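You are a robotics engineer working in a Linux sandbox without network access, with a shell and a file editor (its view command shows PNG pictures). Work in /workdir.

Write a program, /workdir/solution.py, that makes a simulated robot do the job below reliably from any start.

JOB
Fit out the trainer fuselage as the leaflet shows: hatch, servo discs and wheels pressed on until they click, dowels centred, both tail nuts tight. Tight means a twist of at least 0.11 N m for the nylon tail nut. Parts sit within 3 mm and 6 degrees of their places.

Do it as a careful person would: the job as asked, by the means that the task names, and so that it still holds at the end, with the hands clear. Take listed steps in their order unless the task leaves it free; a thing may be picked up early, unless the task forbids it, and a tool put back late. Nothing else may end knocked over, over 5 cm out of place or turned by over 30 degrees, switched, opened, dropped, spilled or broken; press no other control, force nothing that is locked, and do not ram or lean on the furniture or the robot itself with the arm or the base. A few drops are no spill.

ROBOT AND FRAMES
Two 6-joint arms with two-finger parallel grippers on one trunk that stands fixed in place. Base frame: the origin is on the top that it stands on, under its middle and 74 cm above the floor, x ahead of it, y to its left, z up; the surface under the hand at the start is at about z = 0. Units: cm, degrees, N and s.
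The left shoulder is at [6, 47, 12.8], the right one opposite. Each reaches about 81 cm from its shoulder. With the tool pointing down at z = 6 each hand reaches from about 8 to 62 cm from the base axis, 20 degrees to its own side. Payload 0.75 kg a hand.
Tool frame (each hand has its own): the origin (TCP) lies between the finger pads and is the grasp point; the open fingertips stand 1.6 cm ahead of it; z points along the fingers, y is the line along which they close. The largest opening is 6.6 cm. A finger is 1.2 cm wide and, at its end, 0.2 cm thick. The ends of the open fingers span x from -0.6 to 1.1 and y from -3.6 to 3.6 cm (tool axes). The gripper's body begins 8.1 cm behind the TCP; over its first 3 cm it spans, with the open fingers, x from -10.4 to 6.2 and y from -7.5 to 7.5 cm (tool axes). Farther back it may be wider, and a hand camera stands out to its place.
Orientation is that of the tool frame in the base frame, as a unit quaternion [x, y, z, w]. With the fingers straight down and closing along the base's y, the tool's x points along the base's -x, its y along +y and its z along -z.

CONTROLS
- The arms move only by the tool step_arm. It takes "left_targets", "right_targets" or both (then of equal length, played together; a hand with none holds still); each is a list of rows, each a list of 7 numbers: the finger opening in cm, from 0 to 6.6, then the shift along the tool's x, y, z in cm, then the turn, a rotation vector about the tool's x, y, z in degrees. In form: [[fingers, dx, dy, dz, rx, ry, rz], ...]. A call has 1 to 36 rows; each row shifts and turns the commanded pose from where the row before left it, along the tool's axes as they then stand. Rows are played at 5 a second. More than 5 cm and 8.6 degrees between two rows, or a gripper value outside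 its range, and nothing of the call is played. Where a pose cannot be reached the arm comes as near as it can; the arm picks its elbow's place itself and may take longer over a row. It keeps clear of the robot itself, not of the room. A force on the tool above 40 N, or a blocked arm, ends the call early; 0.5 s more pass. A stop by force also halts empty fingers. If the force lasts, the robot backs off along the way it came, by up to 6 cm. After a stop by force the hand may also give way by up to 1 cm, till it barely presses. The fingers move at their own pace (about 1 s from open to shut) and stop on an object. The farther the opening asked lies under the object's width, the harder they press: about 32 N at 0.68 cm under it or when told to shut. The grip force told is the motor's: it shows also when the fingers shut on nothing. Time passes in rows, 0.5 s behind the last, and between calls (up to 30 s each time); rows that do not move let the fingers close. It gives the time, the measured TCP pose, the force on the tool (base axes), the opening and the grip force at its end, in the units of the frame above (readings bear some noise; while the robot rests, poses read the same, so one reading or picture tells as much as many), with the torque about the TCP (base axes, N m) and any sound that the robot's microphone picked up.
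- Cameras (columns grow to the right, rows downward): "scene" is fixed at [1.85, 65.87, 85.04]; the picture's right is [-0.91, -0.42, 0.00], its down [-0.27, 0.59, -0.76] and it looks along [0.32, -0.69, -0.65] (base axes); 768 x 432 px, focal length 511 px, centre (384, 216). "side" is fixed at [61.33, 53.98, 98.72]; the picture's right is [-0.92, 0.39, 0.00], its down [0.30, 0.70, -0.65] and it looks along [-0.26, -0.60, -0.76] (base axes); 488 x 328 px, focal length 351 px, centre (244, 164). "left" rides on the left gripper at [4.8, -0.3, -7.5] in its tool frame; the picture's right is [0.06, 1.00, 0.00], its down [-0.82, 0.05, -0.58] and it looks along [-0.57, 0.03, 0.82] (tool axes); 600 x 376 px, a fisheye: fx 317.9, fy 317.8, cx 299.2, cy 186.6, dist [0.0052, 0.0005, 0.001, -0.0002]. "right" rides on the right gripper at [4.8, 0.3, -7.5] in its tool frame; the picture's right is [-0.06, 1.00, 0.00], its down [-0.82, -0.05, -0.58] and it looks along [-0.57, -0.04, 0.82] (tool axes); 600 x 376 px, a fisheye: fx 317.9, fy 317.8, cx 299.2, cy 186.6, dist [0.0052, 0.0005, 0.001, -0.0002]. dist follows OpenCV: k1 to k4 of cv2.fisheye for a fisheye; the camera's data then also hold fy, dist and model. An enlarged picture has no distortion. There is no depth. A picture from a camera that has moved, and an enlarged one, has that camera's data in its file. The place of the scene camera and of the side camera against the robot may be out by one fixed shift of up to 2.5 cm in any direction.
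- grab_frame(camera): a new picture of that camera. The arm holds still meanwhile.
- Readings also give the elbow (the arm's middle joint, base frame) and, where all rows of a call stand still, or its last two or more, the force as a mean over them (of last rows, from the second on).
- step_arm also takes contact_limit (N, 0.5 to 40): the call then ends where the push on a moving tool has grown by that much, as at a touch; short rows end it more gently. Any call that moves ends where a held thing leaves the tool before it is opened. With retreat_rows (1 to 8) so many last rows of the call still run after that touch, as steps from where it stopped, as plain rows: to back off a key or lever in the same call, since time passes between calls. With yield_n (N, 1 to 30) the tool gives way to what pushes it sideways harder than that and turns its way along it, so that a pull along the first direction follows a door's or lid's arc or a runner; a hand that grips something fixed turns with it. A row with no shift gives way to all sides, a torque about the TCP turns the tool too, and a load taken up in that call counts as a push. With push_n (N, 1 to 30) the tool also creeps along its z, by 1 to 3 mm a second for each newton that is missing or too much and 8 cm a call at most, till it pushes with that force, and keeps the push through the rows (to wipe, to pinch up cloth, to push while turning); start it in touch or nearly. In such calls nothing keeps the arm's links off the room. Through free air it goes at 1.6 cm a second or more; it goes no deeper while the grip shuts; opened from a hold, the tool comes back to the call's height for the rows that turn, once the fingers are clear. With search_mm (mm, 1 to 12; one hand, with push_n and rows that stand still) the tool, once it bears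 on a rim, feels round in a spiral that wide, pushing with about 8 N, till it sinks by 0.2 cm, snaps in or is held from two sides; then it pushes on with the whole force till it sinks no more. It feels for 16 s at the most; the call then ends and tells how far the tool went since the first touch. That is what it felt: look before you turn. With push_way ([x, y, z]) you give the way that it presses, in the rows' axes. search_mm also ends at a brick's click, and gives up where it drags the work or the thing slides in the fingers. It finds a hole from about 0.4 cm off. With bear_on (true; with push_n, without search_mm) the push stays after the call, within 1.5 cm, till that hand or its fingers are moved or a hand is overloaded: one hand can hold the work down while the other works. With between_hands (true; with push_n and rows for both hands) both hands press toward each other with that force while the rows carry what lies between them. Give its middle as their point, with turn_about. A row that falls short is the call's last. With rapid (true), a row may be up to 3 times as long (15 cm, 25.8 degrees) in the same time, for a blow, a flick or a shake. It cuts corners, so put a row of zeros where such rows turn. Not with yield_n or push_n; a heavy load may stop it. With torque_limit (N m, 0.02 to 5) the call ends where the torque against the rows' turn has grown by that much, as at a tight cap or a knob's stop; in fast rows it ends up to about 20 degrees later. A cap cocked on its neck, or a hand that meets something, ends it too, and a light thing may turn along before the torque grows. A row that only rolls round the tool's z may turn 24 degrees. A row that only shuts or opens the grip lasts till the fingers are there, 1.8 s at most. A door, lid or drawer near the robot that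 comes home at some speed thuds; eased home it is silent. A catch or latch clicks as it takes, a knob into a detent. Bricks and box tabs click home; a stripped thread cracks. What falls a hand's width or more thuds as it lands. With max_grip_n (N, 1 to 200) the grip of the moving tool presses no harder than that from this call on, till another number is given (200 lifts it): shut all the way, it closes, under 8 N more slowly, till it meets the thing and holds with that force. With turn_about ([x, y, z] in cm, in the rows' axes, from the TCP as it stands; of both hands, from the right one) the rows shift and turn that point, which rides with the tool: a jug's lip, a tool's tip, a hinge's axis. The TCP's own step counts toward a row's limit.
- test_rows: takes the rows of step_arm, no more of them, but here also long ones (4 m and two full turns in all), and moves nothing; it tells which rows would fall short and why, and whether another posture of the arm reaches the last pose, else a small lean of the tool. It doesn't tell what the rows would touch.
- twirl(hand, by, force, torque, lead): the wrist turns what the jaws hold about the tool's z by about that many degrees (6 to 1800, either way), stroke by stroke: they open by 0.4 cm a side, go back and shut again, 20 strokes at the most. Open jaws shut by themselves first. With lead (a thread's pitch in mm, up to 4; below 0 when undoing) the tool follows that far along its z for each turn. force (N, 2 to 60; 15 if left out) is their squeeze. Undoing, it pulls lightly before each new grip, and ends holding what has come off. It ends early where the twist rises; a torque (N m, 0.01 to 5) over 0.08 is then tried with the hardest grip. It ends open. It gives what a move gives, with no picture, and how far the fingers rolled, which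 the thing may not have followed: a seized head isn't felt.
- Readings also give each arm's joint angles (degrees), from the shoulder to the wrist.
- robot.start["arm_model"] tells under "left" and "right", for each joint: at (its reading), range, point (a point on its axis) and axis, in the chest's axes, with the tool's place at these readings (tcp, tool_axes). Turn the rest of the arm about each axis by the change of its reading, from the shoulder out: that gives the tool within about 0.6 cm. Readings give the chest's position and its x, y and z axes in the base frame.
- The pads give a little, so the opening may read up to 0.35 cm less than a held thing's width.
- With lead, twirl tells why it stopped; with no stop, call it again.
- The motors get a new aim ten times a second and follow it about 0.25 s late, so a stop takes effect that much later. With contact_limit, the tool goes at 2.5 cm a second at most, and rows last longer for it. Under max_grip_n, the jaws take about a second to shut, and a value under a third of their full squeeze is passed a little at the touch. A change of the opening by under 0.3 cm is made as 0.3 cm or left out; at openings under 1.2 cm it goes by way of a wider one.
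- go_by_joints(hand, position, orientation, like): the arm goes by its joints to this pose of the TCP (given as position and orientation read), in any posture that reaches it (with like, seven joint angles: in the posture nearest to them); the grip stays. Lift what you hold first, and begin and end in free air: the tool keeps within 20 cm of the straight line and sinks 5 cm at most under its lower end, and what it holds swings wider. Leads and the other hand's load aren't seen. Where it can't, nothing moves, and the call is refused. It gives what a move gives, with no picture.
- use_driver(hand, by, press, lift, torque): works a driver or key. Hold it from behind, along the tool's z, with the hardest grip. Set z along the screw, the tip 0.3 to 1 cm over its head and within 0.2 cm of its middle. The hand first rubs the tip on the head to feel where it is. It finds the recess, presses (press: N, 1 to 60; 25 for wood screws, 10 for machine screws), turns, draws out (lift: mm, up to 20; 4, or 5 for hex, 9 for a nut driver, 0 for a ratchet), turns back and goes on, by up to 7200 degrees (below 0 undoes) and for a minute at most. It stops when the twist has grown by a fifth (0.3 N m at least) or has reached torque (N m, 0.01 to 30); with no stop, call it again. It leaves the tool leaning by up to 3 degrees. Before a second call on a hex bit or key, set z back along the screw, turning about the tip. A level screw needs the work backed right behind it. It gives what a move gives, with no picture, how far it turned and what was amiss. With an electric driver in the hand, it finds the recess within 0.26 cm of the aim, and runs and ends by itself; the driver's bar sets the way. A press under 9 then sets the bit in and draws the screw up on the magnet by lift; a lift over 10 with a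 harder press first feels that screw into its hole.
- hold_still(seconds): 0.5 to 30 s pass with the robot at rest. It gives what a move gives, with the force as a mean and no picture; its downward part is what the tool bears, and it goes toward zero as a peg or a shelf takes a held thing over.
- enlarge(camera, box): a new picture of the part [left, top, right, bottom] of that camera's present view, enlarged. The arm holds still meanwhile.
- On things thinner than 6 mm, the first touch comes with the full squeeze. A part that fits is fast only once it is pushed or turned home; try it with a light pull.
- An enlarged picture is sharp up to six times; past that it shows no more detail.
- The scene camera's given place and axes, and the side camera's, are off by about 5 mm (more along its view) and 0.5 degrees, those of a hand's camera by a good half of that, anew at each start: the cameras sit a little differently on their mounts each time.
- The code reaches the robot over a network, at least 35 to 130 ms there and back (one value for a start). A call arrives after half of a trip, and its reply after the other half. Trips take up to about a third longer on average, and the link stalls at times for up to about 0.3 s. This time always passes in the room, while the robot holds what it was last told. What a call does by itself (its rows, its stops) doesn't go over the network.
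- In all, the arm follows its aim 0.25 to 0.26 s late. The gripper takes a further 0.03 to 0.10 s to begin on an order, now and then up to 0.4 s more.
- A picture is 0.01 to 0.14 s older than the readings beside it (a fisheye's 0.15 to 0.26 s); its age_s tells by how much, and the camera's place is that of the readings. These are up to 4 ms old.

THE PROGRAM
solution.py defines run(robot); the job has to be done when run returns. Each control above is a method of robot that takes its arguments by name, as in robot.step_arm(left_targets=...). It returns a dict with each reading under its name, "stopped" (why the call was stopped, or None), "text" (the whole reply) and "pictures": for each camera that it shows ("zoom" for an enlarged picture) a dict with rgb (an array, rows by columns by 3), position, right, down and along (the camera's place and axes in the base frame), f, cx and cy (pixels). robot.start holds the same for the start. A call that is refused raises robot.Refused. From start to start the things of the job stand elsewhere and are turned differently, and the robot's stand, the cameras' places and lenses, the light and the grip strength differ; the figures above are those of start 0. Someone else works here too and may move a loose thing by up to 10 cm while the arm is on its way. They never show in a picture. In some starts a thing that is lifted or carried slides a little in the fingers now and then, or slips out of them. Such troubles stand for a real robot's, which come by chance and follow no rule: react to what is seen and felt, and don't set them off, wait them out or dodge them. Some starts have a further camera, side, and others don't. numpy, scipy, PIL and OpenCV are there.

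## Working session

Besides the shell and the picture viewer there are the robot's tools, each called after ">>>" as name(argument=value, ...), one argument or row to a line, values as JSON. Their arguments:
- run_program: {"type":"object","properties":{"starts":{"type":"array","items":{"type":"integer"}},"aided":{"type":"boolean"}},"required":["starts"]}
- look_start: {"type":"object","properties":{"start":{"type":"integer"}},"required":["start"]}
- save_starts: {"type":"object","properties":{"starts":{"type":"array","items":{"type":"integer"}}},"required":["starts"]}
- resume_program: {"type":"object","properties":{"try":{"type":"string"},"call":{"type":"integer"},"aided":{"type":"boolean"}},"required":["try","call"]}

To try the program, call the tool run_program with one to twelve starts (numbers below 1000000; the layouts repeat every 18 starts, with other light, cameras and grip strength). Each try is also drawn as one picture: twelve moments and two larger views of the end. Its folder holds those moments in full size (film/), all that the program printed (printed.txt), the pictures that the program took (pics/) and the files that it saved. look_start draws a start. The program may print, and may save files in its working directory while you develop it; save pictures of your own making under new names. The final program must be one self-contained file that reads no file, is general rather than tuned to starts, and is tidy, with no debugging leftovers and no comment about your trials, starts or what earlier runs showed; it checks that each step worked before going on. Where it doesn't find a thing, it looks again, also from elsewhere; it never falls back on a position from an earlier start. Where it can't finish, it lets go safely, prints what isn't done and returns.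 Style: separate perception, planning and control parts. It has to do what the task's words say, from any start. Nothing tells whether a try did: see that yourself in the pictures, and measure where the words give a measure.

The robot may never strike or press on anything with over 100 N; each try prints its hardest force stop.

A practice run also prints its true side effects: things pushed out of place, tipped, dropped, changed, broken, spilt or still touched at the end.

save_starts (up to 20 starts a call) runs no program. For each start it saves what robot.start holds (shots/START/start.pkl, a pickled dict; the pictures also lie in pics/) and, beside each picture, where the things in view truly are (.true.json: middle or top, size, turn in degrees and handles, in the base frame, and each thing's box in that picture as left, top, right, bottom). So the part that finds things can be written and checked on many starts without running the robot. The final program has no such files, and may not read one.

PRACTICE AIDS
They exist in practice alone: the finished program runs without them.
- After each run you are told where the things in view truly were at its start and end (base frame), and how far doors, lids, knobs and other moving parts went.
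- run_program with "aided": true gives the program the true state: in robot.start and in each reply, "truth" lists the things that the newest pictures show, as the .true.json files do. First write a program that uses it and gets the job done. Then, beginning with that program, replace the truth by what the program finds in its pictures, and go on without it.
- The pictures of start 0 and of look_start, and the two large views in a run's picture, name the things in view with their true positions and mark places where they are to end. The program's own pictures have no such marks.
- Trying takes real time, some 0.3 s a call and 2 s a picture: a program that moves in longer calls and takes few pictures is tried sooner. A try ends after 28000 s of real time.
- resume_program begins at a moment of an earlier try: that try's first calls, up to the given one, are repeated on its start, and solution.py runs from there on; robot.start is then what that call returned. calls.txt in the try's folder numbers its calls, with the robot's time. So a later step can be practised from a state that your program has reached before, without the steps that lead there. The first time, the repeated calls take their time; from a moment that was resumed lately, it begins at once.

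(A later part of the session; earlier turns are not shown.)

```bash
cd /workdir; cat src/44_calibration.py src/46_scene.py src/32_parts.py
```

```text
# ======================================================================================================
# PERCEPTION: where the hands truly are. From here on, poses are in the fuselage's frame.
# ======================================================================================================
SIDES = ("left", "right")


def read_pose(readings, side):
    return pose(readings[side + "_position"], Rotation.from_quat(readings[side + "_orientation"]).as_matrix())


def twist_spread(centimetres, degrees):
    return np.r_[[centimetres] * 3, [np.radians(degrees)] * 3]


class Calibration:
    """A Kalman filter over the fuselage's x, y and heading and, for each arm, its joint offsets, its camera's mount,
    its footing, and a remainder that holds only near the posture in which it was seen."""
    OFFSETS, MOUNT, FOOTING, REMAINDER = np.arange(24).reshape(4, 6)
    ARM_SPREAD = np.r_[0.8, 0.4, 0.4, 2.5, 2.5, 2.5, twist_spread(0.3, 0.3), twist_spread(0.1, 0.12), twist_spread(0.06, 0.13)]

    def __init__(self, start):
        self.arms = {side: Kinematics(start, side) for side in SIDES}
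        self.drawn_mounts = {side: inverse(read_pose(start, side)) @ Picture(start["pictures"][side]).camera for side in SIDES}
        self.first = {"left": 3, "right": 27}
        self.postures = {side: np.zeros(6) for side in SIDES}
        self.state = np.r_[42.0, 12.0, 90.0, np.zeros(48)]
        self.covariance = np.diag(np.r_[1.5, 1.5, 2, self.ARM_SPREAD, self.ARM_SPREAD] ** 2)

    @property
    def fuselage(self):
        """Its pose in the robot's base frame."""
        return shift(*self.state[:2]) @ spin("z", self.state[2])

    def move_fuselage(self, change):
        found = self.fuselage @ change
        self.state[:3] = *found[:2, 3], heading(found)

    def value(self, side, part):
        return self.state[self.first[side] + part]

    def mount(self, side):
        return twist_pose(self.value(side, self.MOUNT)) @ self.drawn_mounts[side]

    def base(self, side):
        shoulder = pose(self.arms[side].shoulder)
        return inverse(self.fuselage) @ shoulder @ twist_pose(self.value(side, self.FOOTING)) @ inverse(shoulder)

    def links(self, side, joints):
        """The true frames of the joints and, last, of the tool, at these joint readings."""
        frames = self.base(side) @ np.array(self.arms[side].frames(joints + self.value(side, self.OFFSETS)))
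        frames[-1] = frames[-1] @ twist_pose(self.value(side, self.REMAINDER))
        return frames

    def tool(self, side, joints):
        return self.links(side, joints)[-1]

    def joints(self, side, tools):
        """The joint readings at which the tool truly has these poses."""
        bare = inverse(self.base(side)) @ tools @ inverse(twist_pose(self.value(side, self.REMAINDER)))
        return self.arms[side].solve(bare) - self.value(side, self.OFFSETS)

    def arrive(self, side, joints):
        """Lets the remainder fade with the way that the arm has gone."""
        kept = np.exp(-np.linalg.norm(joints - self.postures[side]) / 60)
        slots, self.postures[side] = self.first[side] + self.REMAINDER, joints
        self.state[slots] *= kept
        self.covariance[slots] *= kept
        self.covariance[:, slots] *= kept
        self.covariance[slots, slots] += (1 - kept ** 2) * self.ARM_SPREAD[self.REMAINDER] ** 2

    def scene_effect(self, side, joints):
        """How a change of the state moves the fuselage and the table in the camera's frame."""
        arm, tool = self.arms[side], self.fuselage @ self.tool(side, joints)
        effect = np.zeros((6, len(self.state)))
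        effect[:, :3] = adjoint(pose(self.fuselage[:3, 3]))[:, [0, 1, 5]] * [1, 1, np.radians(1)]
        effect[:, self.first[side]:][:, :24] = -np.c_[
            arm.twists(joints + self.value(side, self.OFFSETS)), adjoint(tool), adjoint(pose(arm.shoulder)), adjoint(tool)]
        return adjoint(inverse(tool @ self.mount(side))) @ effect

    def finger_effect(self, side):
        effect = np.zeros((6, len(self.state)))
        effect[:, self.first[side] + self.MOUNT] = -adjoint(inverse(self.mount(side)))
        return effect

    def spread(self, effect):
        return effect @ self.covariance @ effect.T

    def learn(self, effect, guess, prior, found):
        """Takes in a fit that began from this guess and covariance."""
        gain = self.covariance @ effect.T @ np.linalg.inv(prior)
        self.state = self.state + gain @ pose_twist(found.pose @ inverse(guess))
        self.covariance = self.covariance + gain @ (found.covariance - prior) @ gain.T
        self.covariance += np.diag(np.r_[0, 0, 0, 0.01 * self.ARM_SPREAD, 0.01 * self.ARM_SPREAD] ** 2)


# ======================================================================================================
# PERCEPTION: the things on the bench, and what one picture tells about them
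# ======================================================================================================
KIT = {TANK: 1, HATCH: 1, PACK: 1, RECEIVER: 1, SERVO: 3, DISC: 3, DOWEL: 2, TAILPLANE: 1, FIN: 1, NUT: 2, WHEEL: 2}
BENCH = [solid.prepare() for solid in bench_shape()]
OVERHEAD = [solid for solid in FUSELAGE.solids if solid.points[:, 2].min() > 2.5]


class Thing:
    def __init__(self, kind, where, merit=1.0):
        self.kind, self.pose, self.merit = kind, where, merit

    @property
    def centre(self):
        return apply(self.pose, self.kind.centre)

    def solids(self):
        return placed(self.kind.solids, self.pose)

    def leeway(self, centimetres, degrees):
        """The covariance of its pose if it may have shifted and turned that much on the table."""
        return doubt([centimetres, centimetres, 0.03], [0.3, 0.3, degrees if self.kind.period else 0.1], pose(self.centre))

    def footprint(self):
        return cv2.convexHull(apply(self.pose, self.kind.points)[:, :2].astype(np.float32))

    def overlaps(self, other):
        if np.linalg.norm(self.centre - other.centre) > self.kind.radius + other.kind.radius:
            return False
        first, second = self.footprint(), other.footprint()
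        return cv2.intersectConvexConvex(first, second)[0] > 0.15 * min(cv2.contourArea(first), cv2.contourArea(second))


class Scene:
    def __init__(self):
        self.loose, self.fitted, self.stands = [], [], []

    def solids(self, without=None):
        return self.stands + [solid for thing in self.loose + self.fitted if thing is not without for solid in thing.solids()]

    def missing(self, kind):
        return KIT[kind] - sum(thing.kind is kind for thing in self.loose + self.fitted)

    def adopt(self, candidates):
        """Takes the likeliest of these for the things that are missing; each place is explained only once."""
        adopted = []
        for thing in sorted(candidates, key=lambda c: -c.merit * c.kind.radius ** 0.15):
            if self.missing(thing.kind) and not any(thing.overlaps(other) for other in self.loose):
                self.loose.append(thing)
                adopted.append(thing)
        return adopted


class Sight:
    """A picture from a hand's camera."""

    def __init__(self, calibration, side, data, opening):
        self.calibration, self.side, self.picture, self.opening = calibration, side, Picture(data), opening
        self.joints = calibration.arms[side].solve(self.picture.camera @ inverse(calibration.drawn_mounts[side]))
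        calibration.arrive(side, self.joints)
        self.carried = []

    @property
    def camera(self):
        return self.calibration.tool(self.side, self.joints) @ self.calibration.mount(self.side)

    def hand(self):
        """The fingers and their load, in the camera's frame."""
        return placed(finger_shape(self.opening) + self.carried, inverse(self.calibration.mount(self.side)))

    def colouring(self, hiding=()):
        return Colouring(self.picture, self.camera, self.hand() + placed(hiding, inverse(self.camera)))

    def shows(self, thing):
        """Whether a thing lies in the picture, hidden neither by the hand nor by the fuselage."""
        points = apply(inverse(self.camera) @ thing.pose, thing.kind.points[::1 + len(thing.kind.points) // 30])
        depth = cast(self.hand() + placed(FUSELAGE.solids, inverse(self.camera)), points)[0]
        return np.mean(self.picture.contains(self.picture.project(points), 5) & (depth > 0.99)) > 0.9

    def teach(self, effect, solids, guess, noise, others, least):
        prior = self.calibration.spread(effect) + noise
        found = fit([self.picture], solids, guess, prior, others)
        good = found.quality > least and found.count > 60 and found.surprise < 6.5
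        if good:
            self.calibration.learn(effect, guess, prior, found)
        return good

    def fix_on_fingers(self):
        guess = inverse(self.calibration.mount(self.side))
        return self.teach(self.calibration.finger_effect(self.side), finger_shape(self.opening), guess, doubt(0.03, 0.1), [], 0.5)

    def fix_on_fuselage(self, others=(), least=0.45):
        effect, guess = self.calibration.scene_effect(self.side, self.joints), inverse(self.camera)
        return self.teach(effect, FUSELAGE.solids, guess, doubt(0.02, 0.06), self.hand() + placed(others, guess), least)

    def measure(self, thing, covariance, others=()):
        """Fits a thing that is not held; `covariance` is that of its pose, in the fuselage's frame."""
        view = inverse(self.camera)
        prior = carried(covariance, view) + self.calibration.spread(self.calibration.scene_effect(self.side, self.joints))
        found = fit([self.picture], thing.kind.solids, view @ thing.pose, prior,
                    self.hand() + placed(FUSELAGE.solids + list(others), view), 300)
        found.pose, found.covariance = self.camera @ found.pose, carried(found.covariance, self.camera)
        return found

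    def measure_held(self, kind, hold, covariance, others=()):
        """Fits a held thing; its pose `hold` and the covariance are in the tool's frame."""
        mount = self.calibration.mount(self.side)
        found = fit([self.picture], kind.solids, inverse(mount) @ hold, carried(covariance, inverse(mount)),
                    self.hand() + placed(FUSELAGE.solids + list(others), inverse(self.camera)))
        found.pose, found.covariance = mount @ found.pose, carried(found.covariance, mount)
        return found

    def candidates(self, kinds):
        """What may be things of these kinds on the table."""
        colouring, found = self.colouring(OVERHEAD), []
        for kind in kinds:
            for rest in kind.rests:
                tried = []
                for score, where in notice(kind, rest, colouring):
                    thing, turn = Thing(kind, where), heading(where @ inverse(rest))
                    if any(np.linalg.norm(thing.centre - at) < 0.8 and abs(wrap(turn - way, kind.period or 1)) < 30 for at, way in tried):
                        continue
                    tried.append((thing.centre, turn))
                    seen = self.measure(thing, thing.leeway(0.3, 6))
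                    if seen.quality > 0.5 and score * seen.quality > 0.3:
                        found.append(Thing(kind, seen.pose, score * seen.quality))
        return found


class Kind:
    """A sort of thing. Its frame lies under its middle, x forward; it looks the same after `period` degrees about z.
    `mark` is the colour by which it is first noticed; `stand` is what it is laid out on, at the height `raised`."""

    def __init__(self, name, solids, mark, period=360, stand=(), raised=0.0):
        self.name, self.solids, self.mark, self.period = name, solids, COLOUR_NAMES.index(mark), period
        self.stand, self.rests = stand, [shift(z=raised)]
        self.points = np.vstack([solid.points for solid in solids])
        self.centre = (self.points.min(0) + self.points.max(0)) / 2
        self.radius = np.linalg.norm(self.points - self.centre, axis=1).max()
        self.marked_area = max(ConvexHull(solid.points[:, :2]).volume for solid in solids if solid.colour == mark)


def mirrored(outline):
    return [(x, side * y) for x, y in outline for side in (1, -1)]


def bore(radius, centre, top):
    return rod(radius, "z", centre, (top - 0.1, top + 0.004), "hole", sides=16)


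SHAFT_Y, SHAFT_TOP, FLANGE = 1.0, 4.2, 2.62
WHEEL_RADIUS, WHEEL_HALF_WIDTH, DOWEL_HALF_LENGTH, FIN_THICKNESS, RIB_Y = 2.697, 0.845, 5.8, 0.6, 6.8
TYRE = [(radius, side * y) for radius, y in ((WHEEL_RADIUS, 0), (2.61, 0.46), (2.34, 0.76), (2.07, WHEEL_HALF_WIDTH)) for side in (1, -1)]

FUSELAGE = Kind("fuselage", fuselage_shape(), "red")
TANK = Kind("tank", [
    box(8.6, 4, (0, 3.8), "cream", 0.6), rod(0.87, "x", (0, 2.38), (4.3, 4.8), "black"),
    prism([(2.41, 0), (1.01, 0.8), (1.01, -0.8)], "z", (3.7, 3.804), "red"),
    *[rod(0.16, "x", (y, 2.35), (4.3, 5.6), "brass", sides=8) for y in (0.4, -0.4)]], "cream")
HATCH = Kind("hatch", [
    box(12.4, 8, (0.48, 0.96), "red", 0.18), box(3.4, 1.6, (0.7, 2.2), "white", 0.26),
    box(10.8, 6.9, (0, 0.48), "ply", traced=False)], "red", 180)
PACK = Kind("battery pack", [box(3, 5.2, (0, 2.8), "yellow", 0.37)], "yellow", 180)
RECEIVER = Kind("receiver", [box(2.8, 4.5, (0, 1.8), "slate", 0.18), box(2.2, 3.8, (1.7, 1.82), "white")], "white", 180)
SERVO = Kind("servo", [
    box(2, 4, (0, 3.6), "blue", 0.15), box(1.9, 5.4, (FLANGE, 2.83), "blue"), rod(0.8, "z", (0, SHAFT_Y), (3.5, 3.8), "blue"),
    turned([(0.26, 3.8), (0.26, 4.12), (0.2, SHAFT_TOP)], "z", (0, SHAFT_Y), "brass", sides=12)], "blue")
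DISC = Kind("servo disc", [
    turned([(1.16, 0.38), (1.2, 0.42), (1.2, 0.8), (1.16, 0.84)], "z", (0, 0), "white", sides=32),
    rod(0.6, "z", (0, 0), (0, 0.38), "white"), turned([(0.3, 0.84), (0.24, 0.92)], "z", (0, 0), "steel", sides=16)], "white", 0)
DOWEL = Kind("dowel", [
    turned([(0.22, -DOWEL_HALF_LENGTH), (0.3, -5.68), (0.3, 5.68), (0.22, DOWEL_HALF_LENGTH)], "y", (0, 0), "beech", sides=12)],
    "beech", 180, [box(2, (side * 3, side * 4.1), (-1.9, -0.1), "rack") for side in (1, -1)] + [box(3.3, 8.2, (-1.9, -1.6), "rack")], 1.9)
TAILPLANE = Kind("tailplane", [
    prism(mirrored([(4.0, 0), (1.8, 12), (0.6, 13), (-2.8, 13), (-3.6, 12.2)]), "z", (0, 0.6), "white"),
    *[box((-3.5, 1.7), (side * 8.6, side * 11.4), (0.5, 0.604), "red") for side in (1, -1)],
    *[bore(0.26, (0, side * STUD_Y), 0.6) for side in (1, -1)]], "white", 360,
    [box(7, (side * RIB_Y - 0.5, side * RIB_Y + 0.5), (-1.8, 0), "rack") for side in (1, -1)] + [box(7, 14, (-1.8, -1.5), "rack")], 1.8)
FIN = Kind("fin", [
    box(4, 9, (0, 0.4), "brown", faces=[(UP, "ply")]),
    prism([(4.0, 0.4), (-0.2, 10.4), (-1.2, 11.2), (-3.6, 11.2), (-4.4, 10), (-3.8, 0.4)], "y", FIN_THICKNESS, "red"),
    box((-3.9, 0.5), FIN_THICKNESS + 0.01, (6.72, 8.18), "white"),
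    *[bore(0.26, (0, side * STUD_Y), 0.4) for side in (1, -1)]], "red")
NUT = Kind("tail nut", [rod(0.9, "z", (0, 0), (0, 1.1), "black"), bore(0.24, (0, 0), 1.1)], "black", 0)
WHEEL = Kind("wheel", [
    turned(TYRE, "y", (0, 0), "black", sides=36), rod(1.43, "y", (0, 0), 1.7, "lining"), rod(0.25, "y", (0, 0), 1.71, "hole", sides=12)],
    "black", 180, [box(4.2, 2.9, (-3.07, -2.15), "rack"), box(8.6, 3.7, (-3.07, -2.75), "rack")], 3.07)


def finger_shape(opening):
    """Both fingers in the tool's frame."""
    root = [(-1.93, 0.49, -3.2), (1.73, 0.28, -3.2), (-2.1, 2.3, -3.2), (1.78, 2.36, -3.2)]
    tip = [(x, y, 1.6) for x in (-0.14, 0.87) for y in (-0.016, 0.15)]
    bulge = [(-2.57, 0.67, -5), (-2.57, 2.7, -5), (2.62, 0.8, -4.45), (2.62, 2.63, -4.45), (2.8, 0.8, -5.2), (2.8, 2.7, -5.2)]
    bulge += [(x, y, -8) for x in (-2, 2) for y in (0.45, 2.7)]
    return [Solid([(x, side * (y + opening / 2), z) for x, y, z in points], "black")
            for side in (1, -1) for points in (root + tip, root + bulge)]


def gripper_shape():
    """The gripper behind the fingers: rail, camera and its stalk, motor, the block on its back, and the wrist."""
    rail = prism([(-1.9, -8), (1.9, -8), (-3, -10.4), (2.8, -10.4)], "y", 15, "black")
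    extents = [((2.8, 6.2), 2.8, (-10.4, -7.9)), ((-4, 1.5), 3.6, (-17, -10)), ((-10.6, -4), 4.8, (-14, -9.7)), (8, 8, (-24, -14))]
    return [rail] + [box(*extent, "black") for extent in extents]
```

```bash
cd /workdir; cat src/40_fit.py; cat dev/trace.py dev/state.py dev/starts.py dev/sub.py dev/x2.py build.sh
```

```text
# ======================================================================================================
# PERCEPTION: fitting the outline of a shape to pictures
# ======================================================================================================
class Picture:
    """A distortion-free picture with its lens data and the camera's pose as it is read."""

    def __init__(self, data):
        self.rgb, self.f, self.centre = data["rgb"], float(data["f"]), np.array([data["cx"], data["cy"]]) - 0.5
        self.size = np.array(self.rgb.shape[1::-1])
        axes = Rotation.from_matrix(np.array([data["right"], data["down"], data["along"]]).T).as_matrix()
        self.camera = pose(data["position"], axes)
        self.levels = {}

    def project(self, points):
        return points[..., :2] / np.maximum(points[..., 2:], 1e-3) * self.f + self.centre

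    def rays(self, pixels):
        return np.concatenate([(pixels - self.centre) / self.f, np.ones(pixels.shape[:-1] + (1,))], axis=-1)

    def contains(self, pixels, margin=0):
        return np.all((pixels >= margin) & (pixels <= self.size - 1 - margin), axis=-1)

    def read(self, pixels, blur):
        """Colours at these pixels (rows x columns x 2) of the picture blurred by that much."""
        if blur not in self.levels:
            self.levels[blur] = cv2.GaussianBlur(self.rgb.astype(np.float32), (0, 0), blur)
        return cv2.remap(self.levels[blur], pixels.astype(np.float32), None, cv2.INTER_LINEAR, borderMode=cv2.BORDER_REPLICATE)


def tone(log_colours):
    """Log colours as brightness and two hue values, the hue weighted as the more dependable."""
    return log_colours @ np.array([[0.33, 0.9, 0.5], [0.34, -0.9, 0.5], [0.33, 0.0, -1.0]], np.float32)


class Outline:
    """Points on the visible edges of solids (given in the camera's frame), with the change of colour due at each."""

    def __init__(self, picture, solids, count, scale=1.0):
        ends, source = [np.zeros((0, 2, 3))], [np.zeros((0, 3), int)]
        for index, solid in enumerate(solids):
            if solid.traced:
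                facing = (solid.planes[:, 3] > 0)[solid.sides]
                pairs = solid.ends[(facing[:, 0] != facing[:, 1]) | (solid.sharp & facing[:, 0])]
                ends.append(solid.points[pairs])
                source.append(np.c_[np.full(len(pairs), index), pairs])
        ends, source = np.concatenate(ends), np.concatenate(source)
        low, high = self.clipped(picture, ends)
        along = ends[:, 1] - ends[:, 0]
        first, last = ends[:, 0] + low[:, None] * along, ends[:, 0] + high[:, None] * along
        chord = picture.project(last) - picture.project(first)
        length = np.linalg.norm(chord, axis=1) * (high > low)
        total = np.r_[0, np.cumsum(length)]
        marks = np.arange(1.0, total[-1], max(2.5 * scale, total[-1] / (3 * count)))
        edge = np.searchsorted(total, marks) - 1
        share = (marks - total[edge]) / length[edge]
        share = share * first[edge, 2] / (share * first[edge, 2] + (1 - share) * last[edge, 2])
        share = low[edge] + share * (high - low)[edge]
        points = ends[edge, 0] + share[:, None] * along[edge]
        pixels, normals = picture.project(points), unit(chord[edge] @ [[0, 1], [-1, 0]])
        rays = picture.rays(np.concatenate([pixels, pixels + 1.2 * scale * normals, pixels - 1.2 * scale * normals]))
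        depth, paint, face = (np.array(np.split(a, 3)) for a in cast(solids, rays))
        depth = np.minimum(depth, 1e3)
        gap = np.abs(np.sum(face[1] * (rays[2 * len(points):] * depth[2][:, None] - points), axis=1))
        crease = (np.sum(face[1] * face[2], axis=1) < 0.7) | (gap > 0.3)
        visible = (depth[0] > points[:, 2] - 0.04) & (depth[1:].min(0) > points[:, 2] - 0.5)
        keep = visible & ((paint[1] != paint[2]) | crease)
        change = tone(LOG_COLOURS[paint[1]] - LOG_COLOURS[paint[2]]) * [0.6, 1, 1]
        contrast = np.linalg.norm(change, axis=1)
        self.known = ((contrast > 0.12) & ~CHANGEABLE[paint[1]] & ~CHANGEABLE[paint[2]])[keep]
        self.weight = np.where(self.known, np.clip(0.5 + contrast[keep], 0, 1), 0.45)
        self.change, self.source, self.share = unit(change)[keep], source[edge][keep], share[keep]
        self.picture, self.points, self.pixels, self.normals = picture, points[keep], pixels[keep], normals[keep]

    @staticmethod
    def clipped(picture, ends):
        """The stretch of each edge that lies in the picture."""
        (left, top, _), (right, bottom, _) = picture.rays(np.array([[3.0, 3.0], picture.size - 4.0]))
        inside = ends @ np.array([[1, 0, -left], [-1, 0, right], [0, 1, -top], [0, -1, bottom]]).T
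        slope = inside[:, 1] - inside[:, 0]
        slope[slope == 0] = 1e-12
        crossing = -inside[:, 0] / slope
        return np.where(slope > 0, crossing, 0).max(1).clip(0, 1), np.where(slope < 0, crossing, 1).min(1).clip(0, 1)

    def gradient(self):
        """Pixels that each point moves across its edge, per centimetre along the camera's axes."""
        flat = self.normals * self.picture.f / self.points[:, 2:]
        return np.c_[flat, -np.sum(flat * self.points[:, :2], axis=1) / self.points[:, 2]]

    def jacobian(self):
        gradient = self.gradient()
        return np.c_[gradient, np.cross(self.points, gradient)]

    def response(self, reach, scale):
        """How much the picture looks like the due edge at whole steps of `scale` pixels to either side."""
        steps = np.arange(-reach - 1, reach + 2) * scale
        pixels = self.pixels[:, None] + steps[:, None] * self.normals[:, None]
        tangent = (self.normals @ [[0, 1], [-1, 0]])[:, None] * scale
        colours = sum(self.picture.read(pixels + side * tangent, 0.7 * scale) for side in (-1, 0, 1)) / 3
        rise = tone((colours[:, 2:] - colours[:, :-2]) / (colours[:, 1:-1].mean(2, keepdims=True) + 20))
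        plain = tone(colours[:, 2:] - colours[:, :-2])
        signed = np.einsum("ijk,ik->ij", rise, self.change)
        size = np.linalg.norm(rise, axis=2)
        strength = np.where(self.known[:, None], np.maximum(signed, 0.12 * size), size)
        sharpness = np.linalg.norm(plain, axis=2)
        return strength / (strength + 0.07) * self.picture.contains(pixels[:, 1:-1], 1), sharpness


class Evidence:
    """The edges found across an outline's points: for each point, the best few offsets and their scores."""

    def __init__(self, outline, reach, scale):
        score, sharpness = outline.response(reach, scale)
        middle, before, after = sharpness[:, 1:-1], sharpness[:, :-2], sharpness[:, 2:]
        peaks = np.where((middle >= before) & (middle > after), score[:, 1:-1], 0)
        peaks = np.clip((peaks - 0.15) / 0.7, 0, 1)
        order = np.argsort(-peaks, axis=1)[:, :8]
        take = lambda values: np.take_along_axis(values, order, 1)
        vertex = 0.5 * (take(before) - take(after)) / np.minimum(take(before + after - 2 * middle), -1e-6)
        self.offsets = (order + 1 - reach + vertex.clip(-0.5, 0.5)) * scale
        self.scores = take(peaks)

    def match(self, predicted, width):
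        """For each point the edge that goes best with the predicted offset, and how well."""
        merit = self.scores * np.exp(-0.5 * ((self.offsets - predicted[:, None]) / width[:, None]) ** 2)
        best, rows = merit.argmax(1), np.arange(len(merit))
        return self.offsets[rows, best], merit[rows, best]


class Fit:
    """A pose in the camera's frame, its covariance, and the share of the outline that the pictures bear out."""

    def __init__(self, found, covariance, quality=0.0, count=0, surprise=0.0):
        self.pose, self.covariance, self.quality, self.count, self.surprise = found, covariance, quality, count, surprise

    def spread(self, point):
        """Deviation of the place of a point of the shape, in centimetres."""
        return np.sqrt(np.trace(carried(self.covariance, shift(*-apply(self.pose, point)))[:3, :3]))


def search(design, evidence, weight, scale):
    """Promising starts, in units of the prior's deviations, from a grid over its most telling directions."""
    _, sizes, axes = np.linalg.svd(design, full_matrices=False)
    sizes = sizes / np.sqrt(len(design))
    step = 1.5 * scale
    while np.prod(2 * np.floor(2.8 * sizes / step) + 1) > 6000:
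        step *= 1.15
    ticks = [np.arange(-n, n + 1) * step / max(size, 1e-9) for size in sizes for n in [int(2.8 * size / step)]]
    grid = np.array(list(itertools.product(*ticks))) @ axes
    grid = grid[np.sum(grid ** 2, axis=1) < 13]
    some = np.arange(0, len(design), 1 + len(design) // 300)
    reach = int(np.abs(evidence.offsets).max() / scale) + 3
    offsets = np.arange(-reach, reach + 1) * scale
    field = (evidence.scores[some, :, None] * np.exp(-0.5 * ((evidence.offsets[some, :, None] - offsets) / step) ** 2)).max(1)
    cells = np.rint(grid @ design[some].T / scale).astype(int).clip(-reach, reach) + reach
    merit = field[np.arange(len(some)), cells] @ weight[some] / weight[some].sum() - 0.003 * np.sum(grid ** 2, axis=1)
    starts = []
    for index in np.argsort(-merit)[:200]:
        if len(starts) < 6 and all(np.sqrt(np.mean((design @ (grid[index] - s)) ** 2)) > 2 * step for s in starts):
            starts.append(grid[index])
    return starts, step


def settle(design, evidence, weight, start, prior_offset, widths, noise):
    """Robust least squares from a start; gives the step, its information matrix and each point's merit."""
    step = start
    for width in widths:
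        offsets, merit = evidence.match(design @ step, width * np.ones(len(design)))
        share = weight * merit / noise ** 2
        information = design.T @ (design * share[:, None]) + np.eye(len(step))
        step = np.linalg.solve(information, design.T @ (share * offsets) - prior_offset)
    return step, information, evidence.match(design @ step, widths[-1] * np.ones(len(design)))[1]


def fit(pictures, solids, guess, covariance, others=(), count=450):
    """Fits solids to pictures taken from one place. `guess` is their pose in the camera's frame, `covariance` that of
    a twist in that frame, and `others` are solids in that frame which may hide them or lie behind them."""
    values, vectors = np.linalg.eigh(covariance)
    root = vectors * np.sqrt(np.maximum(values, 1e-14))
    others = placed(others, np.eye(4), traced=False)
    found, state, left, result = guess, np.zeros(6), np.eye(6), Fit(guess, covariance)
    calm = 0
    for _ in range(9):
        scene = placed(solids, found) + others
        outlines = [o for o in (Outline(p, scene, count) for p in pictures) if len(o.points)]
        if sum(len(o.points) for o in outlines) < 15:
            return Fit(guess, covariance)
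        design = np.vstack([o.jacobian() for o in outlines]) @ root
        motion = np.sqrt(np.mean(np.sum((design @ left) ** 2, axis=1)))
        scale = 1 if motion < 6 else 2 if motion < 20 else 3 if motion < 40 else 5
        reach = int(np.clip(3.2 * motion / scale + 4, 5, 60))
        parts = [Evidence(o, reach, scale) for o in outlines]
        evidence, weight = parts[0], np.concatenate([o.weight for o in outlines])
        evidence.offsets, evidence.scores = np.vstack([e.offsets for e in parts]), np.vstack([e.scores for e in parts])
        noise = 0.35 * scale * np.sqrt(max(1.0, len(design) / 40))
        starts, width = search(design @ left, evidence, weight, scale) if motion > 2 else ([np.zeros(6)], 1.5)
        widths = np.geomspace(1.3 * width, 0.9 * scale, 7)
        trials = [settle(design, evidence, weight, left @ start, state, widths, noise) for start in starts]
        step, information, merit = max(trials, key=lambda t: t[2] @ weight / weight.sum() - 0.004 * np.sum((state + t[0]) ** 2))
        state = state + step
        found = twist_pose(root @ step) @ found
        moved = np.sqrt(np.mean((design @ step) ** 2))
        result = Fit(found, root @ np.linalg.inv(information) @ root.T, merit @ weight / weight.sum(), len(design), np.linalg.norm(state))
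        calm = calm + 1 if scale == 1 and moved < 1.0 else 0
        if calm >= 2 or (calm and moved < 0.25):
            break
        left = left * min(0.6, max(0.3 * moved, 0.7 * scale) / max(motion, 1e-6))
    return result


# ---------------------------------------------------------------- development trace
import pickle, time, traceback
np.set_printoptions(precision=2, suppress=True, linewidth=220)
LOG = []
def _wrap(cls, name, after):
    inner = getattr(cls, name)
    def outer(self, *a, **k):
        r = inner(self, *a, **k)
        after(self, r, *a, **k)
        return r
    setattr(cls, name, outer)
def _caller(n=3):
    return "/".join(f.name for f in traceback.extract_stack()[-n - 6:-2] if f.name not in ("outer", "<lambda>", "_caller", "<module>"))
_hand_play = Hand.play
def _play(h, poses, **k):
    try: _hand_play(h, poses, **k)
    finally:
        LOG.append(dict(kind="play", by=_caller(), side=h.side, n=len(poses), options=k, joints=h.joints, aim=h.arm.solve(poses[-1] if poses else h.command), ways=h.ways.copy(),
                    tool=h.tool, fingers=h.fingers, reply={a: b for a, b in h.reply.items() if a != "pictures"}))
Hand.play = _play
def _homed(h, r, goal, way, before, *a, **k):
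    LOG.append(dict(kind="homed", miss=h.miss(pose(-before * way) @ goal, (0.3, 0, 1.6)), t=h.reply["t"]))
_wrap(Hand, "creep", _homed)
_sight_init = Sight.__init__
def _init(self, cal, side, data, opening):
    _sight_init(self, cal, side, data, opening)
    self.number = sum(l["kind"] == "sight" for l in LOG)
    LOG.append(dict(kind="sight", by=_caller(), side=side, number=self.number, data={**data, "rgb": cv2.imencode(".png", data["rgb"])[1]}, opening=opening,
                    state=cal.state.copy(), covariance=cal.covariance.copy(), camera=self.camera, truth=list(TRUTH)))
Sight.__init__ = _init
_fit = fit
def fit(pictures, solids, guess, covariance, others=(), count=450):
    r = _fit(pictures, solids, guess, covariance, others, count)
    by = _caller()
    if "candidates" not in by and "notice" not in by:
        name = next((k.name for k in [FUSELAGE, *KIT] if k.solids is solids), "fingers")
        LOG.append(dict(kind="fit", by=by, name=name, guess=guess, prior=covariance, pose=r.pose, covariance=r.covariance, quality=r.quality, count=r.count,
                        surprise=r.surprise, sight=sum(l["kind"] == "sight" for l in LOG) - 1))
    return r
_print = print
def print(*a):
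    LOG.append(dict(kind="print", text=" ".join(str(np.round(x, 2)) if isinstance(x, float) else str(x) for x in a)))
    if any(w in LOG[-1]["text"] for w in ("TROUBLE", "FAILED", "NOT ", "Traceback", "Error", "real", "strokes", "done", "Done", "dragged")): _print(LOG[-1]["text"][:900])
import io, base64, zlib
CALLS = [0]
class Counted:
    def __init__(self, robot): self.robot, self.start, self.Refused = robot, robot.start, robot.Refused
    def __getattr__(self, name):
        def call(**k):
            CALLS[0] += 1
            r = getattr(self.robot, name)(**k)
            if name not in ("step_arm", "enlarge", "go_by_joints"):
                LOG.append(dict(kind="call", name=name, args=k, reply={a: b for a, b in r.items() if a != "pictures"}))
            if r.get("truth"): TRUTH[:] = r["truth"]
            return r
        return call
TRUTH = []
def _shared():
    return {**{k.name: k for k in KIT}, **{"seat " + s.name: s for s in SEATS}}
def checkpoint(job, name):
    out = io.BytesIO(); p = pickle.Pickler(out); ids = {id(v): k for k, v in _shared().items()}; ids[id(job.robot)] = "robot"
    p.persistent_id = lambda o: ids.get(id(o)) or ("class " + o.__name__ if isinstance(o, type) and globals().get(o.__name__) is o and o.__module__ == __name__ else None)
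    replies = {h: h.reply for h in job.hands.values()}
    for h in replies: h.reply = {a: b for a, b in h.reply.items() if a != "pictures"}
    p.dump(job)
    LOG.append(dict(kind="checkpoint", name=name, call=CALLS[0], data=zlib.compress(out.getvalue())))
def restore(robot, data=None):
    u = pickle.Unpickler(io.BytesIO(zlib.decompress(data or base64.b64decode(CHECKPOINT)))); shared = {**_shared(), "robot": robot}
    u.persistent_load = lambda k: globals()[k[6:]] if k.startswith("class ") else shared[k]
    return u.load()
_fit_part = Job.fit_part
def _checked(job, seat):
    checkpoint(job, seat.name)
    return _fit_part(job, seat)
Job.fit_part = _checked
_run = run
def run(robot):
    began = time.time()
    import threading, ctypes
    me, done = threading.get_ident(), threading.Event()
    def watchdog():
        last, since = None, time.time()
        while not done.wait(5):
            if CALLS[0] != last: last, since = CALLS[0], time.time()
            if time.time() - began > globals().get("TIME_LIMIT", 900) or time.time() - since > 300:
                ctypes.pythonapi.PyThreadState_SetAsyncExc(ctypes.c_ulong(me), ctypes.py_object(TimeoutError))
    threading.Thread(target=watchdog, daemon=True).start()
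    CALLS[0] = globals().get("FIRST_CALL", 0)
    try:
        globals().get("experiment", _run)(Counted(robot))
    except Exception:
        print(traceback.format_exc()[-700:])
    done.set()
    print("real", round(time.time() - began), "cpu", round(time.process_time()))
    pickle.dump(LOG, open("log.pkl", "wb"))
exec(open('/workdir/dev/show.py').read().split("if __name__")[0])
exec(open('/workdir/dev/why.py').read())
import io,zlib
def job_at(L,name,which=-1):
    c=[l for l in L if l['kind']=='checkpoint' and l['name']==name][which]
    u=pickle.Unpickler(io.BytesIO(zlib.decompress(c['data']))); shared={**{k.name:k for k in KIT},**{'seat '+s.name:s for s in SEATS},'robot':None}
    u.persistent_load=lambda k: globals()[k[6:]] if k.startswith('class ') else shared[k]
    return u.load()
def tilt(T): return np.degrees(np.arccos(-T[2,2]))
STARTS = {(np.float64(53.3), np.float64(71.9), np.float64(85.9)): 3, (np.float64(-16.6), np.float64(52.2), np.float64(93.0)): 8, (np.float64(7.1), np.float64(56.3), np.float64(94.8)): 5, (np.float64(59.0), np.float64(47.2), np.float64(98.7)): 17, (np.float64(58.1), np.float64(65.7), np.float64(84.4)): 9, (np.float64(-48.1), np.float64(67.3), np.float64(97.8)): 2, (np.float64(-12.4), np.float64(53.0), np.float64(98.1)): 11, (np.float64(33.0), np.float64(72.5), np.float64(84.7)): 13, (np.float64(-28.7), np.float64(66.4), np.float64(119.5)): 6, (np.float64(62.0), np.float64(50.9), np.float64(100.0)): 14, (np.float64(-22.8), np.float64(45.9), np.float64(101.2)): 7, (np.float64(1.8), np.float64(65.9), np.float64(85.0)): 0, (np.float64(-32.2), np.float64(66.7), np.float64(72.2)): 10, (np.float64(-8.8), np.float64(90.2), np.float64(117.2)): 15, (np.float64(60.7), np.float64(68.5), np.float64(78.3)): 12, (np.float64(-11.0), np.float64(62.8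), np.float64(88.4)): 16, (np.float64(-5.7), np.float64(70.9), np.float64(72.4)): 4, (np.float64(-7.7), np.float64(64.0), np.float64(85.2)): 1}
def start_number(robot):
    return min(STARTS.items(), key=lambda kv: np.linalg.norm(np.array(kv[0]) - robot.start['pictures']['scene']['position']))[1]
def sub(p,a,b):
    p='/workdir/src/'+[f for f in __import__('os').listdir('/workdir/src') if f.startswith(str(p))][0]
    s=open(p).read(); assert s.count(a)==1,(p,s.count(a),a); open(p,'w').write(s.replace(a,b))
def between(p,a,b,new):
    p='/workdir/src/'+[f for f in __import__('os').listdir('/workdir/src') if f.startswith(str(p))][0]
    s=open(p).read(); i=s.index(a); j=s.index(b,i) if b else len(s); open(p,'w').write(s[:i]+new+s[j:])
TIME_LIMIT = 1100
def MISAIM(seat, attempt):
    if seat.kind is DISC and seat.clicks and attempt == 0:
        a = RANDOM.uniform(0, 6.28); print("misaim", 0.2 * np.cos(a), 0.2 * np.sin(a)); return shift(0.2 * np.cos(a), 0.2 * np.sin(a))
    return np.eye(4)
def reach_map(job):
    hand = job.hands["right"]; sh = hand.arm.shoulder; rng = np.random.default_rng(0)
    job.move(hand, job.calibration.tool("right", np.array([0, -5, 110, 0, 70, 0.])))
    for i in range(140):
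        r, az, t, yaw = rng.uniform(12, 22), rng.uniform(-60, 30), rng.choice([-15, 0, 15, 30]), rng.uniform(-40, 40)
        T = pose([sh[0], sh[1], 2.9]) @ spin("z", az) @ shift(x=r) @ spin("z", yaw) @ spin("y", 180 + t)
        step = inverse(hand.command) @ T
        try: txt = job.robot.test_rows(right_targets=[[6.6, *map(float, step[:3, 3]), *map(float, np.degrees(turn_vector(step)))]])["text"]
        except Exception as e: txt = repr(e)
        LOG.append(dict(kind="reach", T=T, par=(r, az, t, yaw), text=txt))
def experiment(robot):
    n = start_number(robot)
    job = Job(robot); job.survey()
    if n == 4:
        GRIPS[WHEEL].append(Grip((0, 0, 0), 90, 10, 5.5, 0.6, aside=0.4)); SEATS[16].short = 1.45; SEATS[16].clear = 2.6
        inner = Planner.seat_costs
        def forced(self, seat):
            r = inner(self, seat)
            if seat is SEATS[16]:
                r["right"][0][-1] = 0; r["right"][1][-1] = seat.pose @ spin("y", -13) @ spin("z", 180)
            return r
        Planner.seat_costs = forced
    if n == 1: reach_map(job)
    todo = {17: (12, 13, 14, 15), 6: (12, 13, 14, 15), 8: (12, 13, 14, 15), 1: (12, 13, 15), 15: (16, 17, 10, 11, 0, 1), 14: (16, 17, 10, 11, 12, 13), 4: (16, 17, 10, 11, 12)}.get(n, (*range(4, 12), 16, 17))
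    for i in todo:
        try: job.do_step(SEATS[i])
        except Trouble as e:
            print(SEATS[i].name, "FAILED", e)
            if i in (12, 13): break
    for hand in job.hands.values(): job.park(hand)
#!/bin/sh
# usage: build.sh [dev files...]
cd /workdir && cat src/*.py "$@" > solution.py && python -m py_compile solution.py && wc -l solution.py
```

```bash
cd /workdir; cat src/10_geometry.py; sed -n 1,80p src/30_shapes.py; cat dev/pr.py dev/plantest.py; cat /tmp/tp.py; ls runs | tail -15
```

```text
import contextlib
import copy
import itertools

import cv2
import numpy as np
from scipy import ndimage
from scipy.optimize import minimize
from scipy.spatial import ConvexHull
from scipy.spatial.transform import Rotation

# ======================================================================================================
# GEOMETRY  (centimetres and degrees; a pose is a 4 x 4 matrix)
# ======================================================================================================
UP = np.array([0.0, 0.0, 1.0])
RANDOM = np.random.default_rng(1)


def pose(position=(0, 0, 0), turn=None):
    matrix = np.eye(4)
    matrix[:3, 3] = position
    if turn is not None:
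        matrix[:3, :3] = turn
    return matrix


def shift(x=0.0, y=0.0, z=0.0):
    return pose((x, y, z))


def spin(axis, degrees):
    """A turn about "x", "y", "z" or a unit vector."""
    axis = np.eye(3)["xyz".index(axis)] if isinstance(axis, str) else np.asarray(axis, float)
    return pose(turn=turn_matrix(axis * np.radians(degrees)))


def turn_matrix(vector):
    return cv2.Rodrigues(np.asarray(vector, float))[0]


def turn_vector(matrix):
    return Rotation.from_matrix(matrix[:3, :3]).as_rotvec()


def inverse(matrix):
    return pose(-matrix[:3, :3].T @ matrix[:3, 3], matrix[:3, :3].T)


def apply(matrix, points):
    return np.asarray(points, float) @ matrix[:3, :3].T + matrix[:3, 3]


def unit(vector):
    vector = np.asarray(vector, float)
    return vector / np.maximum(np.linalg.norm(vector, axis=-1, keepdims=True), 1e-12)


def angle_between(first, second):
    return np.degrees(np.linalg.norm(turn_vector(inverse(first) @ second)))


def heading(matrix):
    return np.degrees(np.arctan2(matrix[1, 0], matrix[0, 0]))


def lean(matrix):
    return np.degrees(np.arccos(np.clip(matrix[2, 2], -1, 1)))


def wrap(degrees, period=360.0):
    return (degrees + period / 2) % period - period / 2


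def blend(first, second, share):
    turn = first[:3, :3] @ turn_matrix(share * turn_vector(inverse(first) @ second))
    return pose(first[:3, 3] + share * (second[:3, 3] - first[:3, 3]), turn)


def twist_pose(twist):
    """The small motion [shift, turn in radians] as a pose."""
    return pose(twist[:3], turn_matrix(twist[3:]))


def pose_twist(matrix):
    return np.r_[matrix[:3, 3], turn_vector(matrix)]


def adjoint(matrix):
    """Carries a twist from a frame into the frame in which that one has this pose."""
    turn, (x, y, z) = matrix[:3, :3], matrix[:3, 3]
    result = np.kron(np.eye(2), turn)
    result[:3, 3:] = np.array([[0, -z, y], [z, 0, -x], [-y, x, 0]]) @ turn
    return result


def doubt(shifts, turns, frame=None):
    """Covariance of a twist with these deviations (cm, degrees) along and about the axes of a frame."""
    spread = np.r_[np.broadcast_to(shifts, 3), np.radians(np.broadcast_to(turns, 3))]
    root = np.diag(spread) if frame is None else adjoint(frame) * spread
    return root @ root.T


def carried(covariance, frame):
    return adjoint(frame) @ covariance @ adjoint(frame).T


# The fuselage's frame: origin on the table under the firewall, x towards the nose, y to the aircraft's left.
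RIM, TRAY, BAY_FLOOR, TAIL_SEAT = 13.0, 11.4, 8.2, 13.2
POCKETS = ((-16.0, 1.55, 2.65), (-21.0, 1.45, 2.3), (-25.5, 1.05, 2.05), (-29.9, 1.05, 2.05), (-34.3, 1.05, 2.05))
DOWEL_HOLES, DOWEL_HEIGHT = (-13.4, -37.6), 12.1
STUD_X, STUD_Y, STUD_TOP = -55.35, 3.3, 15.43
AXLE_X, AXLE_Z, COLLAR_Y, AXLE_END = -9.5, 4.0, 8.8, 11.0
END_WALL, BACK_WALL, TAPE_LINE = -76.5, -30.5, 26.0


def fuselage_shape():
    tray = dict(z=(TRAY - 0.5, TRAY), colour="brown", faces=[(UP, "ply")])
    solids = [box(x, 7.2, (6, RIM), "ply") for x in ((-0.5, 0), (-12.5, -12), (-39, -38.5))]
    front = -12.5
    for x, half_length, half_width in POCKETS:
        solids.append(box((x + half_length, front), 7.2, **tray))
        front = x - half_length
        solids += [box((front, x + half_length), (side * half_width, side * 3.6), **tray) for side in (1, -1)]
    solids += [
        box((-38.5, front), 7.2, **tray),
        box((-23.5, -12.5), 7.2, (6, 9.9), "foam", traced=False),
        box((-38.5, -23.5), 7.2, (6, 6.4), "foam", traced=False),
        box((-12, -0.5), 7.2, (6, BAY_FLOOR), "ply"),
        box((-2.5, -2.0), 4.3, (BAY_FLOOR, 8.9), "black"),
        box((-11.7, -11.2), 4.3, (BAY_FLOOR, 8.9), "black"),
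        Solid([(x, side * y, z) for x, y, heights in ((-39, 4, (6, RIM)), (-59.3, 0.9, (11, 12.92)))
               for side in (1, -1) for z in heights], "red"),
        box((STUD_X - 3, STUD_X + 3), 9.04, (12.92, TAIL_SEAT), "ply"),
        box((-45.5, -1.5), 10.95, (0, 0.8), "brown"),
        rod(1.4, "z", (2.2, 0), (9, 14.4), "steel", sides=12, traced=False),
        box((0, 5.7), 3.6, (8, 11), "steel", traced=False),
        turned([(1.8, 5.7), (1.7, 6.85), (1.2, 8), (0.1, 9.2)], "x", (0, 10), "red", sides=16),
        prism([(y, edge * z) for y, z in ((-10.5, 0.1), (-7, 0.9), (7, 0.9), (10.5, 0.1)) for edge in (1, -1)], "x", 0.7, "black",
              traced=False).moved(shift(6.33, 0, 10) @ spin("x", -17)),
    ]
    for x in (-4.0, -32.5):
        solids.append(box((x - 0.75, x + 0.75), 8.0, (0.8, 6), "brown"))
        solids += [box((x - 0.75, x + 0.75), (side * 4.02, side * 5.19), (0.8, 8.48), "brown") for side in (1, -1)]
    for side in (1, -1):
        outward = np.array([0, side, 0])
        leg = (AXLE_X - 1.1, AXLE_X + 1.1)
        solids += [
            box((-39, 0), (side * 3.6, side * 4.01), (6, RIM), "ply", faces=[(outward, "white"), (-outward, "lining")]),
            box((-39, 0), (side * 4.0, side * 4.015), (8.72, 10.62), "red"),
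            box((-39, 0), (side * 4.0, side * 4.015), (7.88, 8.32), "navy"),
            box((-5.23, -2.0), (side * 2.12, side * 2.63), (BAY_FLOOR, 8.9), "black"),
            box((-11.7, -8.46), (side * 2.12, side * 2.63), (BAY_FLOOR, 8.9), "black"),
            turned([(0.2, TAIL_SEAT), (0.2, STUD_TOP - 0.15), (0.11, STUD_TOP)], "z", (STUD_X, side * STUD_Y), "steel", sides=12),
            prism([(side * 3.5, 6.08), (side * 8.5, 5.11), (side * 8.5, 4.8), (side * 3.5, 5.77)], "x", leg, "steel"),
            box(leg, (side * 8.2, side * 8.5), (2.99, 5.11), "steel"),
            rod(0.47, "y", (AXLE_X, AXLE_Z), (side * 8.5, side * COLLAR_Y), "steel", sides=16),
            turned([(0.19, side * COLLAR_Y), (0.19, side * (AXLE_END - 0.15)), (0.11, side * AXLE_END)], "y", (AXLE_X, AXLE_Z),
                   "steel", sides=12),
        ]
        solids += [rod(0.35, "y", (x, DOWEL_HEIGHT), (side * 3.595, side * 4.015), "hole") for x in DOWEL_HOLES]
    return solids


def bench_shape():
    """The table, the walls, the leaflets on their shelves and the other kit beyond the tape."""
    leaflet = [(-13.75, 10.65), (-26.2, 38.3), (BACK_WALL, 38.3), (BACK_WALL, 10.65)]
    return [
        box((-90, 90), (-50, 70), (-9, 0), "mat"), box((-99, END_WALL), (-50, 90), (0, 120), "lining"),
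        box((-90, 90), (-50, BACK_WALL), (0, 120), "lining"), prism(leaflet, "x", (-58.5, -16.5), "white"),
        box((-59.1, -15.85), (BACK_WALL, -13.3), (9.3, 10.65), "ply"), prism(leaflet, "x", (35, 80), "white"),
        *[box((x - 0.6, x + 0.6), (BACK_WALL, -15.1), (0, 9.3), "ply") for x in (-57.5, -17.5)],
        box((35, 80), (BACK_WALL, -13.3), (0, 10.65), "ply"), box((TAPE_LINE + 2.5, 80), (-14, 22), (0, 4), "beech"),
        box((34, 80), (-14, 22), (0, 9), "black")]
import sys,glob,pickle,re
for d in sorted(glob.glob(f'/workdir/runs/{sys.argv[1]}*')):
    try: L=pickle.load(open(d+'/log.pkl','rb'))
    except Exception as e: print(d,e); continue
    print('=====',d.split('/')[-1]); n=-1; t=0
    for i,l in enumerate(L):
        if l['kind']=='sight': n+=1
        if l['kind']=='play': t=l['reply']['t']
        if l['kind']=='print' and re.search(sys.argv[2] if len(sys.argv)>2 else '',l['text']): print(f'{i} s{n} t{t:.0f}',re.sub(r' +',' ',l['text'])[:220])
exec(open('/workdir/dev/common.py').read())
KN={k.name:k for k in KIT}
WHEELS={6:[(13,18,-12),(21,16,-12)],7:[(12,24,-25),(20,20,-25)],0:[(13,26,22),(21,29,22)],1:[(5,26,23),(13,29,23)],2:[(12,18,37),(19,24,37)],3:[(14,27,-21),(6,30,-21)],4:[(16,26,153),(24,22,153)],5:[(7,28,29),(14,32,29)],9:[(13,20,21),(21,24,21)],10:[(7,30,-4),(15.6,29.4,-4)],11:[(12,15,5),(21,16,5)],13:[(13,18,-12),(21,16,-12)],14:[(14,18,10),(23,19,10)]}
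def world(n):
    cal=Calibration(startof(n)); cal.state[:2]=ORIGIN[n]; sc=Scene()
    sc.loose=[Thing(NAMES[t['name']],inverse(fusof(n))@truepose(t)) for t in truthof(n)]+[Thing(WHEEL,shift(x,y,3.05)@spin('z',h)) for x,y,h in WHEELS.get(n,[])]
    sc.stands=[s for t in sc.loose for s in placed(t.kind.stand,t.pose)]
    return cal,sc,Planner(cal,sc)
def tilt(T): return np.degrees(np.arccos(-T[2,2]))
if __name__=='__main__':
  for n in map(int,sys.argv[1:]):
    cal,sc,pl=world(n); o=[]; t0=time.time(); tr=0
    for seat in SEATS:
        for k in range(3):
            things=[t for t in sc.loose if t.kind is seat.kind]
            if not things: break
            p=pl.choose(things,seat)
            if p is None: o.append(seat.name+" NONE"); break
            T=p.seated@p.grip.tool; t1=time.time()
            try: r=pl.route(p.side,cal.joints(p.side,shift(z=2.5)@p.pick()),cal.joints(p.side,p.seat.before(p.seat.clear)@T),np.vstack([hand_balls(p.grip.width),moved_balls(inverse(p.grip.tool),SKINS[seat.kind])]),p.thing)
            except Trouble: o.append('NOROUTE')
            tr+=time.time()-t1
            o.append(f"{seat.name[:2]}{'' if p.seat is seat else '>'}{p.side[0].upper()}{tilt(T):.0f}:{p.cost:.0f}"); p.thing.pose=p.seated
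            if p.seat is seat: sc.loose.remove(p.thing); sc.fitted.append(p.thing); break
    print(n,ORIGIN[n],' '.join(o),f'{time.time()-t0:.0f}s/{tr:.0f}s',flush=True)
exec(open('/workdir/dev/plantest.py').read().split("if __name__")[0])
print({k.name:len(g) for k,g in GRIPS.items()})
for n in (1,2,6,8,9,13):
    cal,sc,pl=world(n)
    t=[t for t in sc.loose if t.kind is TAILPLANE][0]; t0=time.time()
    a,b,due=pl.nudge(t,SEATS[12]); t1=time.time()-t0; was=t.pose; t.pose=due; p=pl.choose([t],SEATS[12]); sh=apply(inverse(cal.fuselage),cal.arms['right'].shoulder)
    print(n,was[:2,3],round(heading(was)),'->',due[:2,3],round(heading(due)),'poke',a[:3,3],b[:3,3],'z',a[:3,2],'x',a[:3,0],cal.joints('right',a).round(),f'{t1:.1f}s',round(p.cost,1),p.pick()[:3,3].round(1),round(tilt(p.pick())),'r',round(np.linalg.norm((p.pick()[:3,3]-sh)[:2]),1))
025_start6
025_start7
025_start8
026_start1
026_start10
026_start11
026_start12
026_start14
026_start15
026_start17
026_start4
026_start5
026_start6
026_start7
026_start8
```

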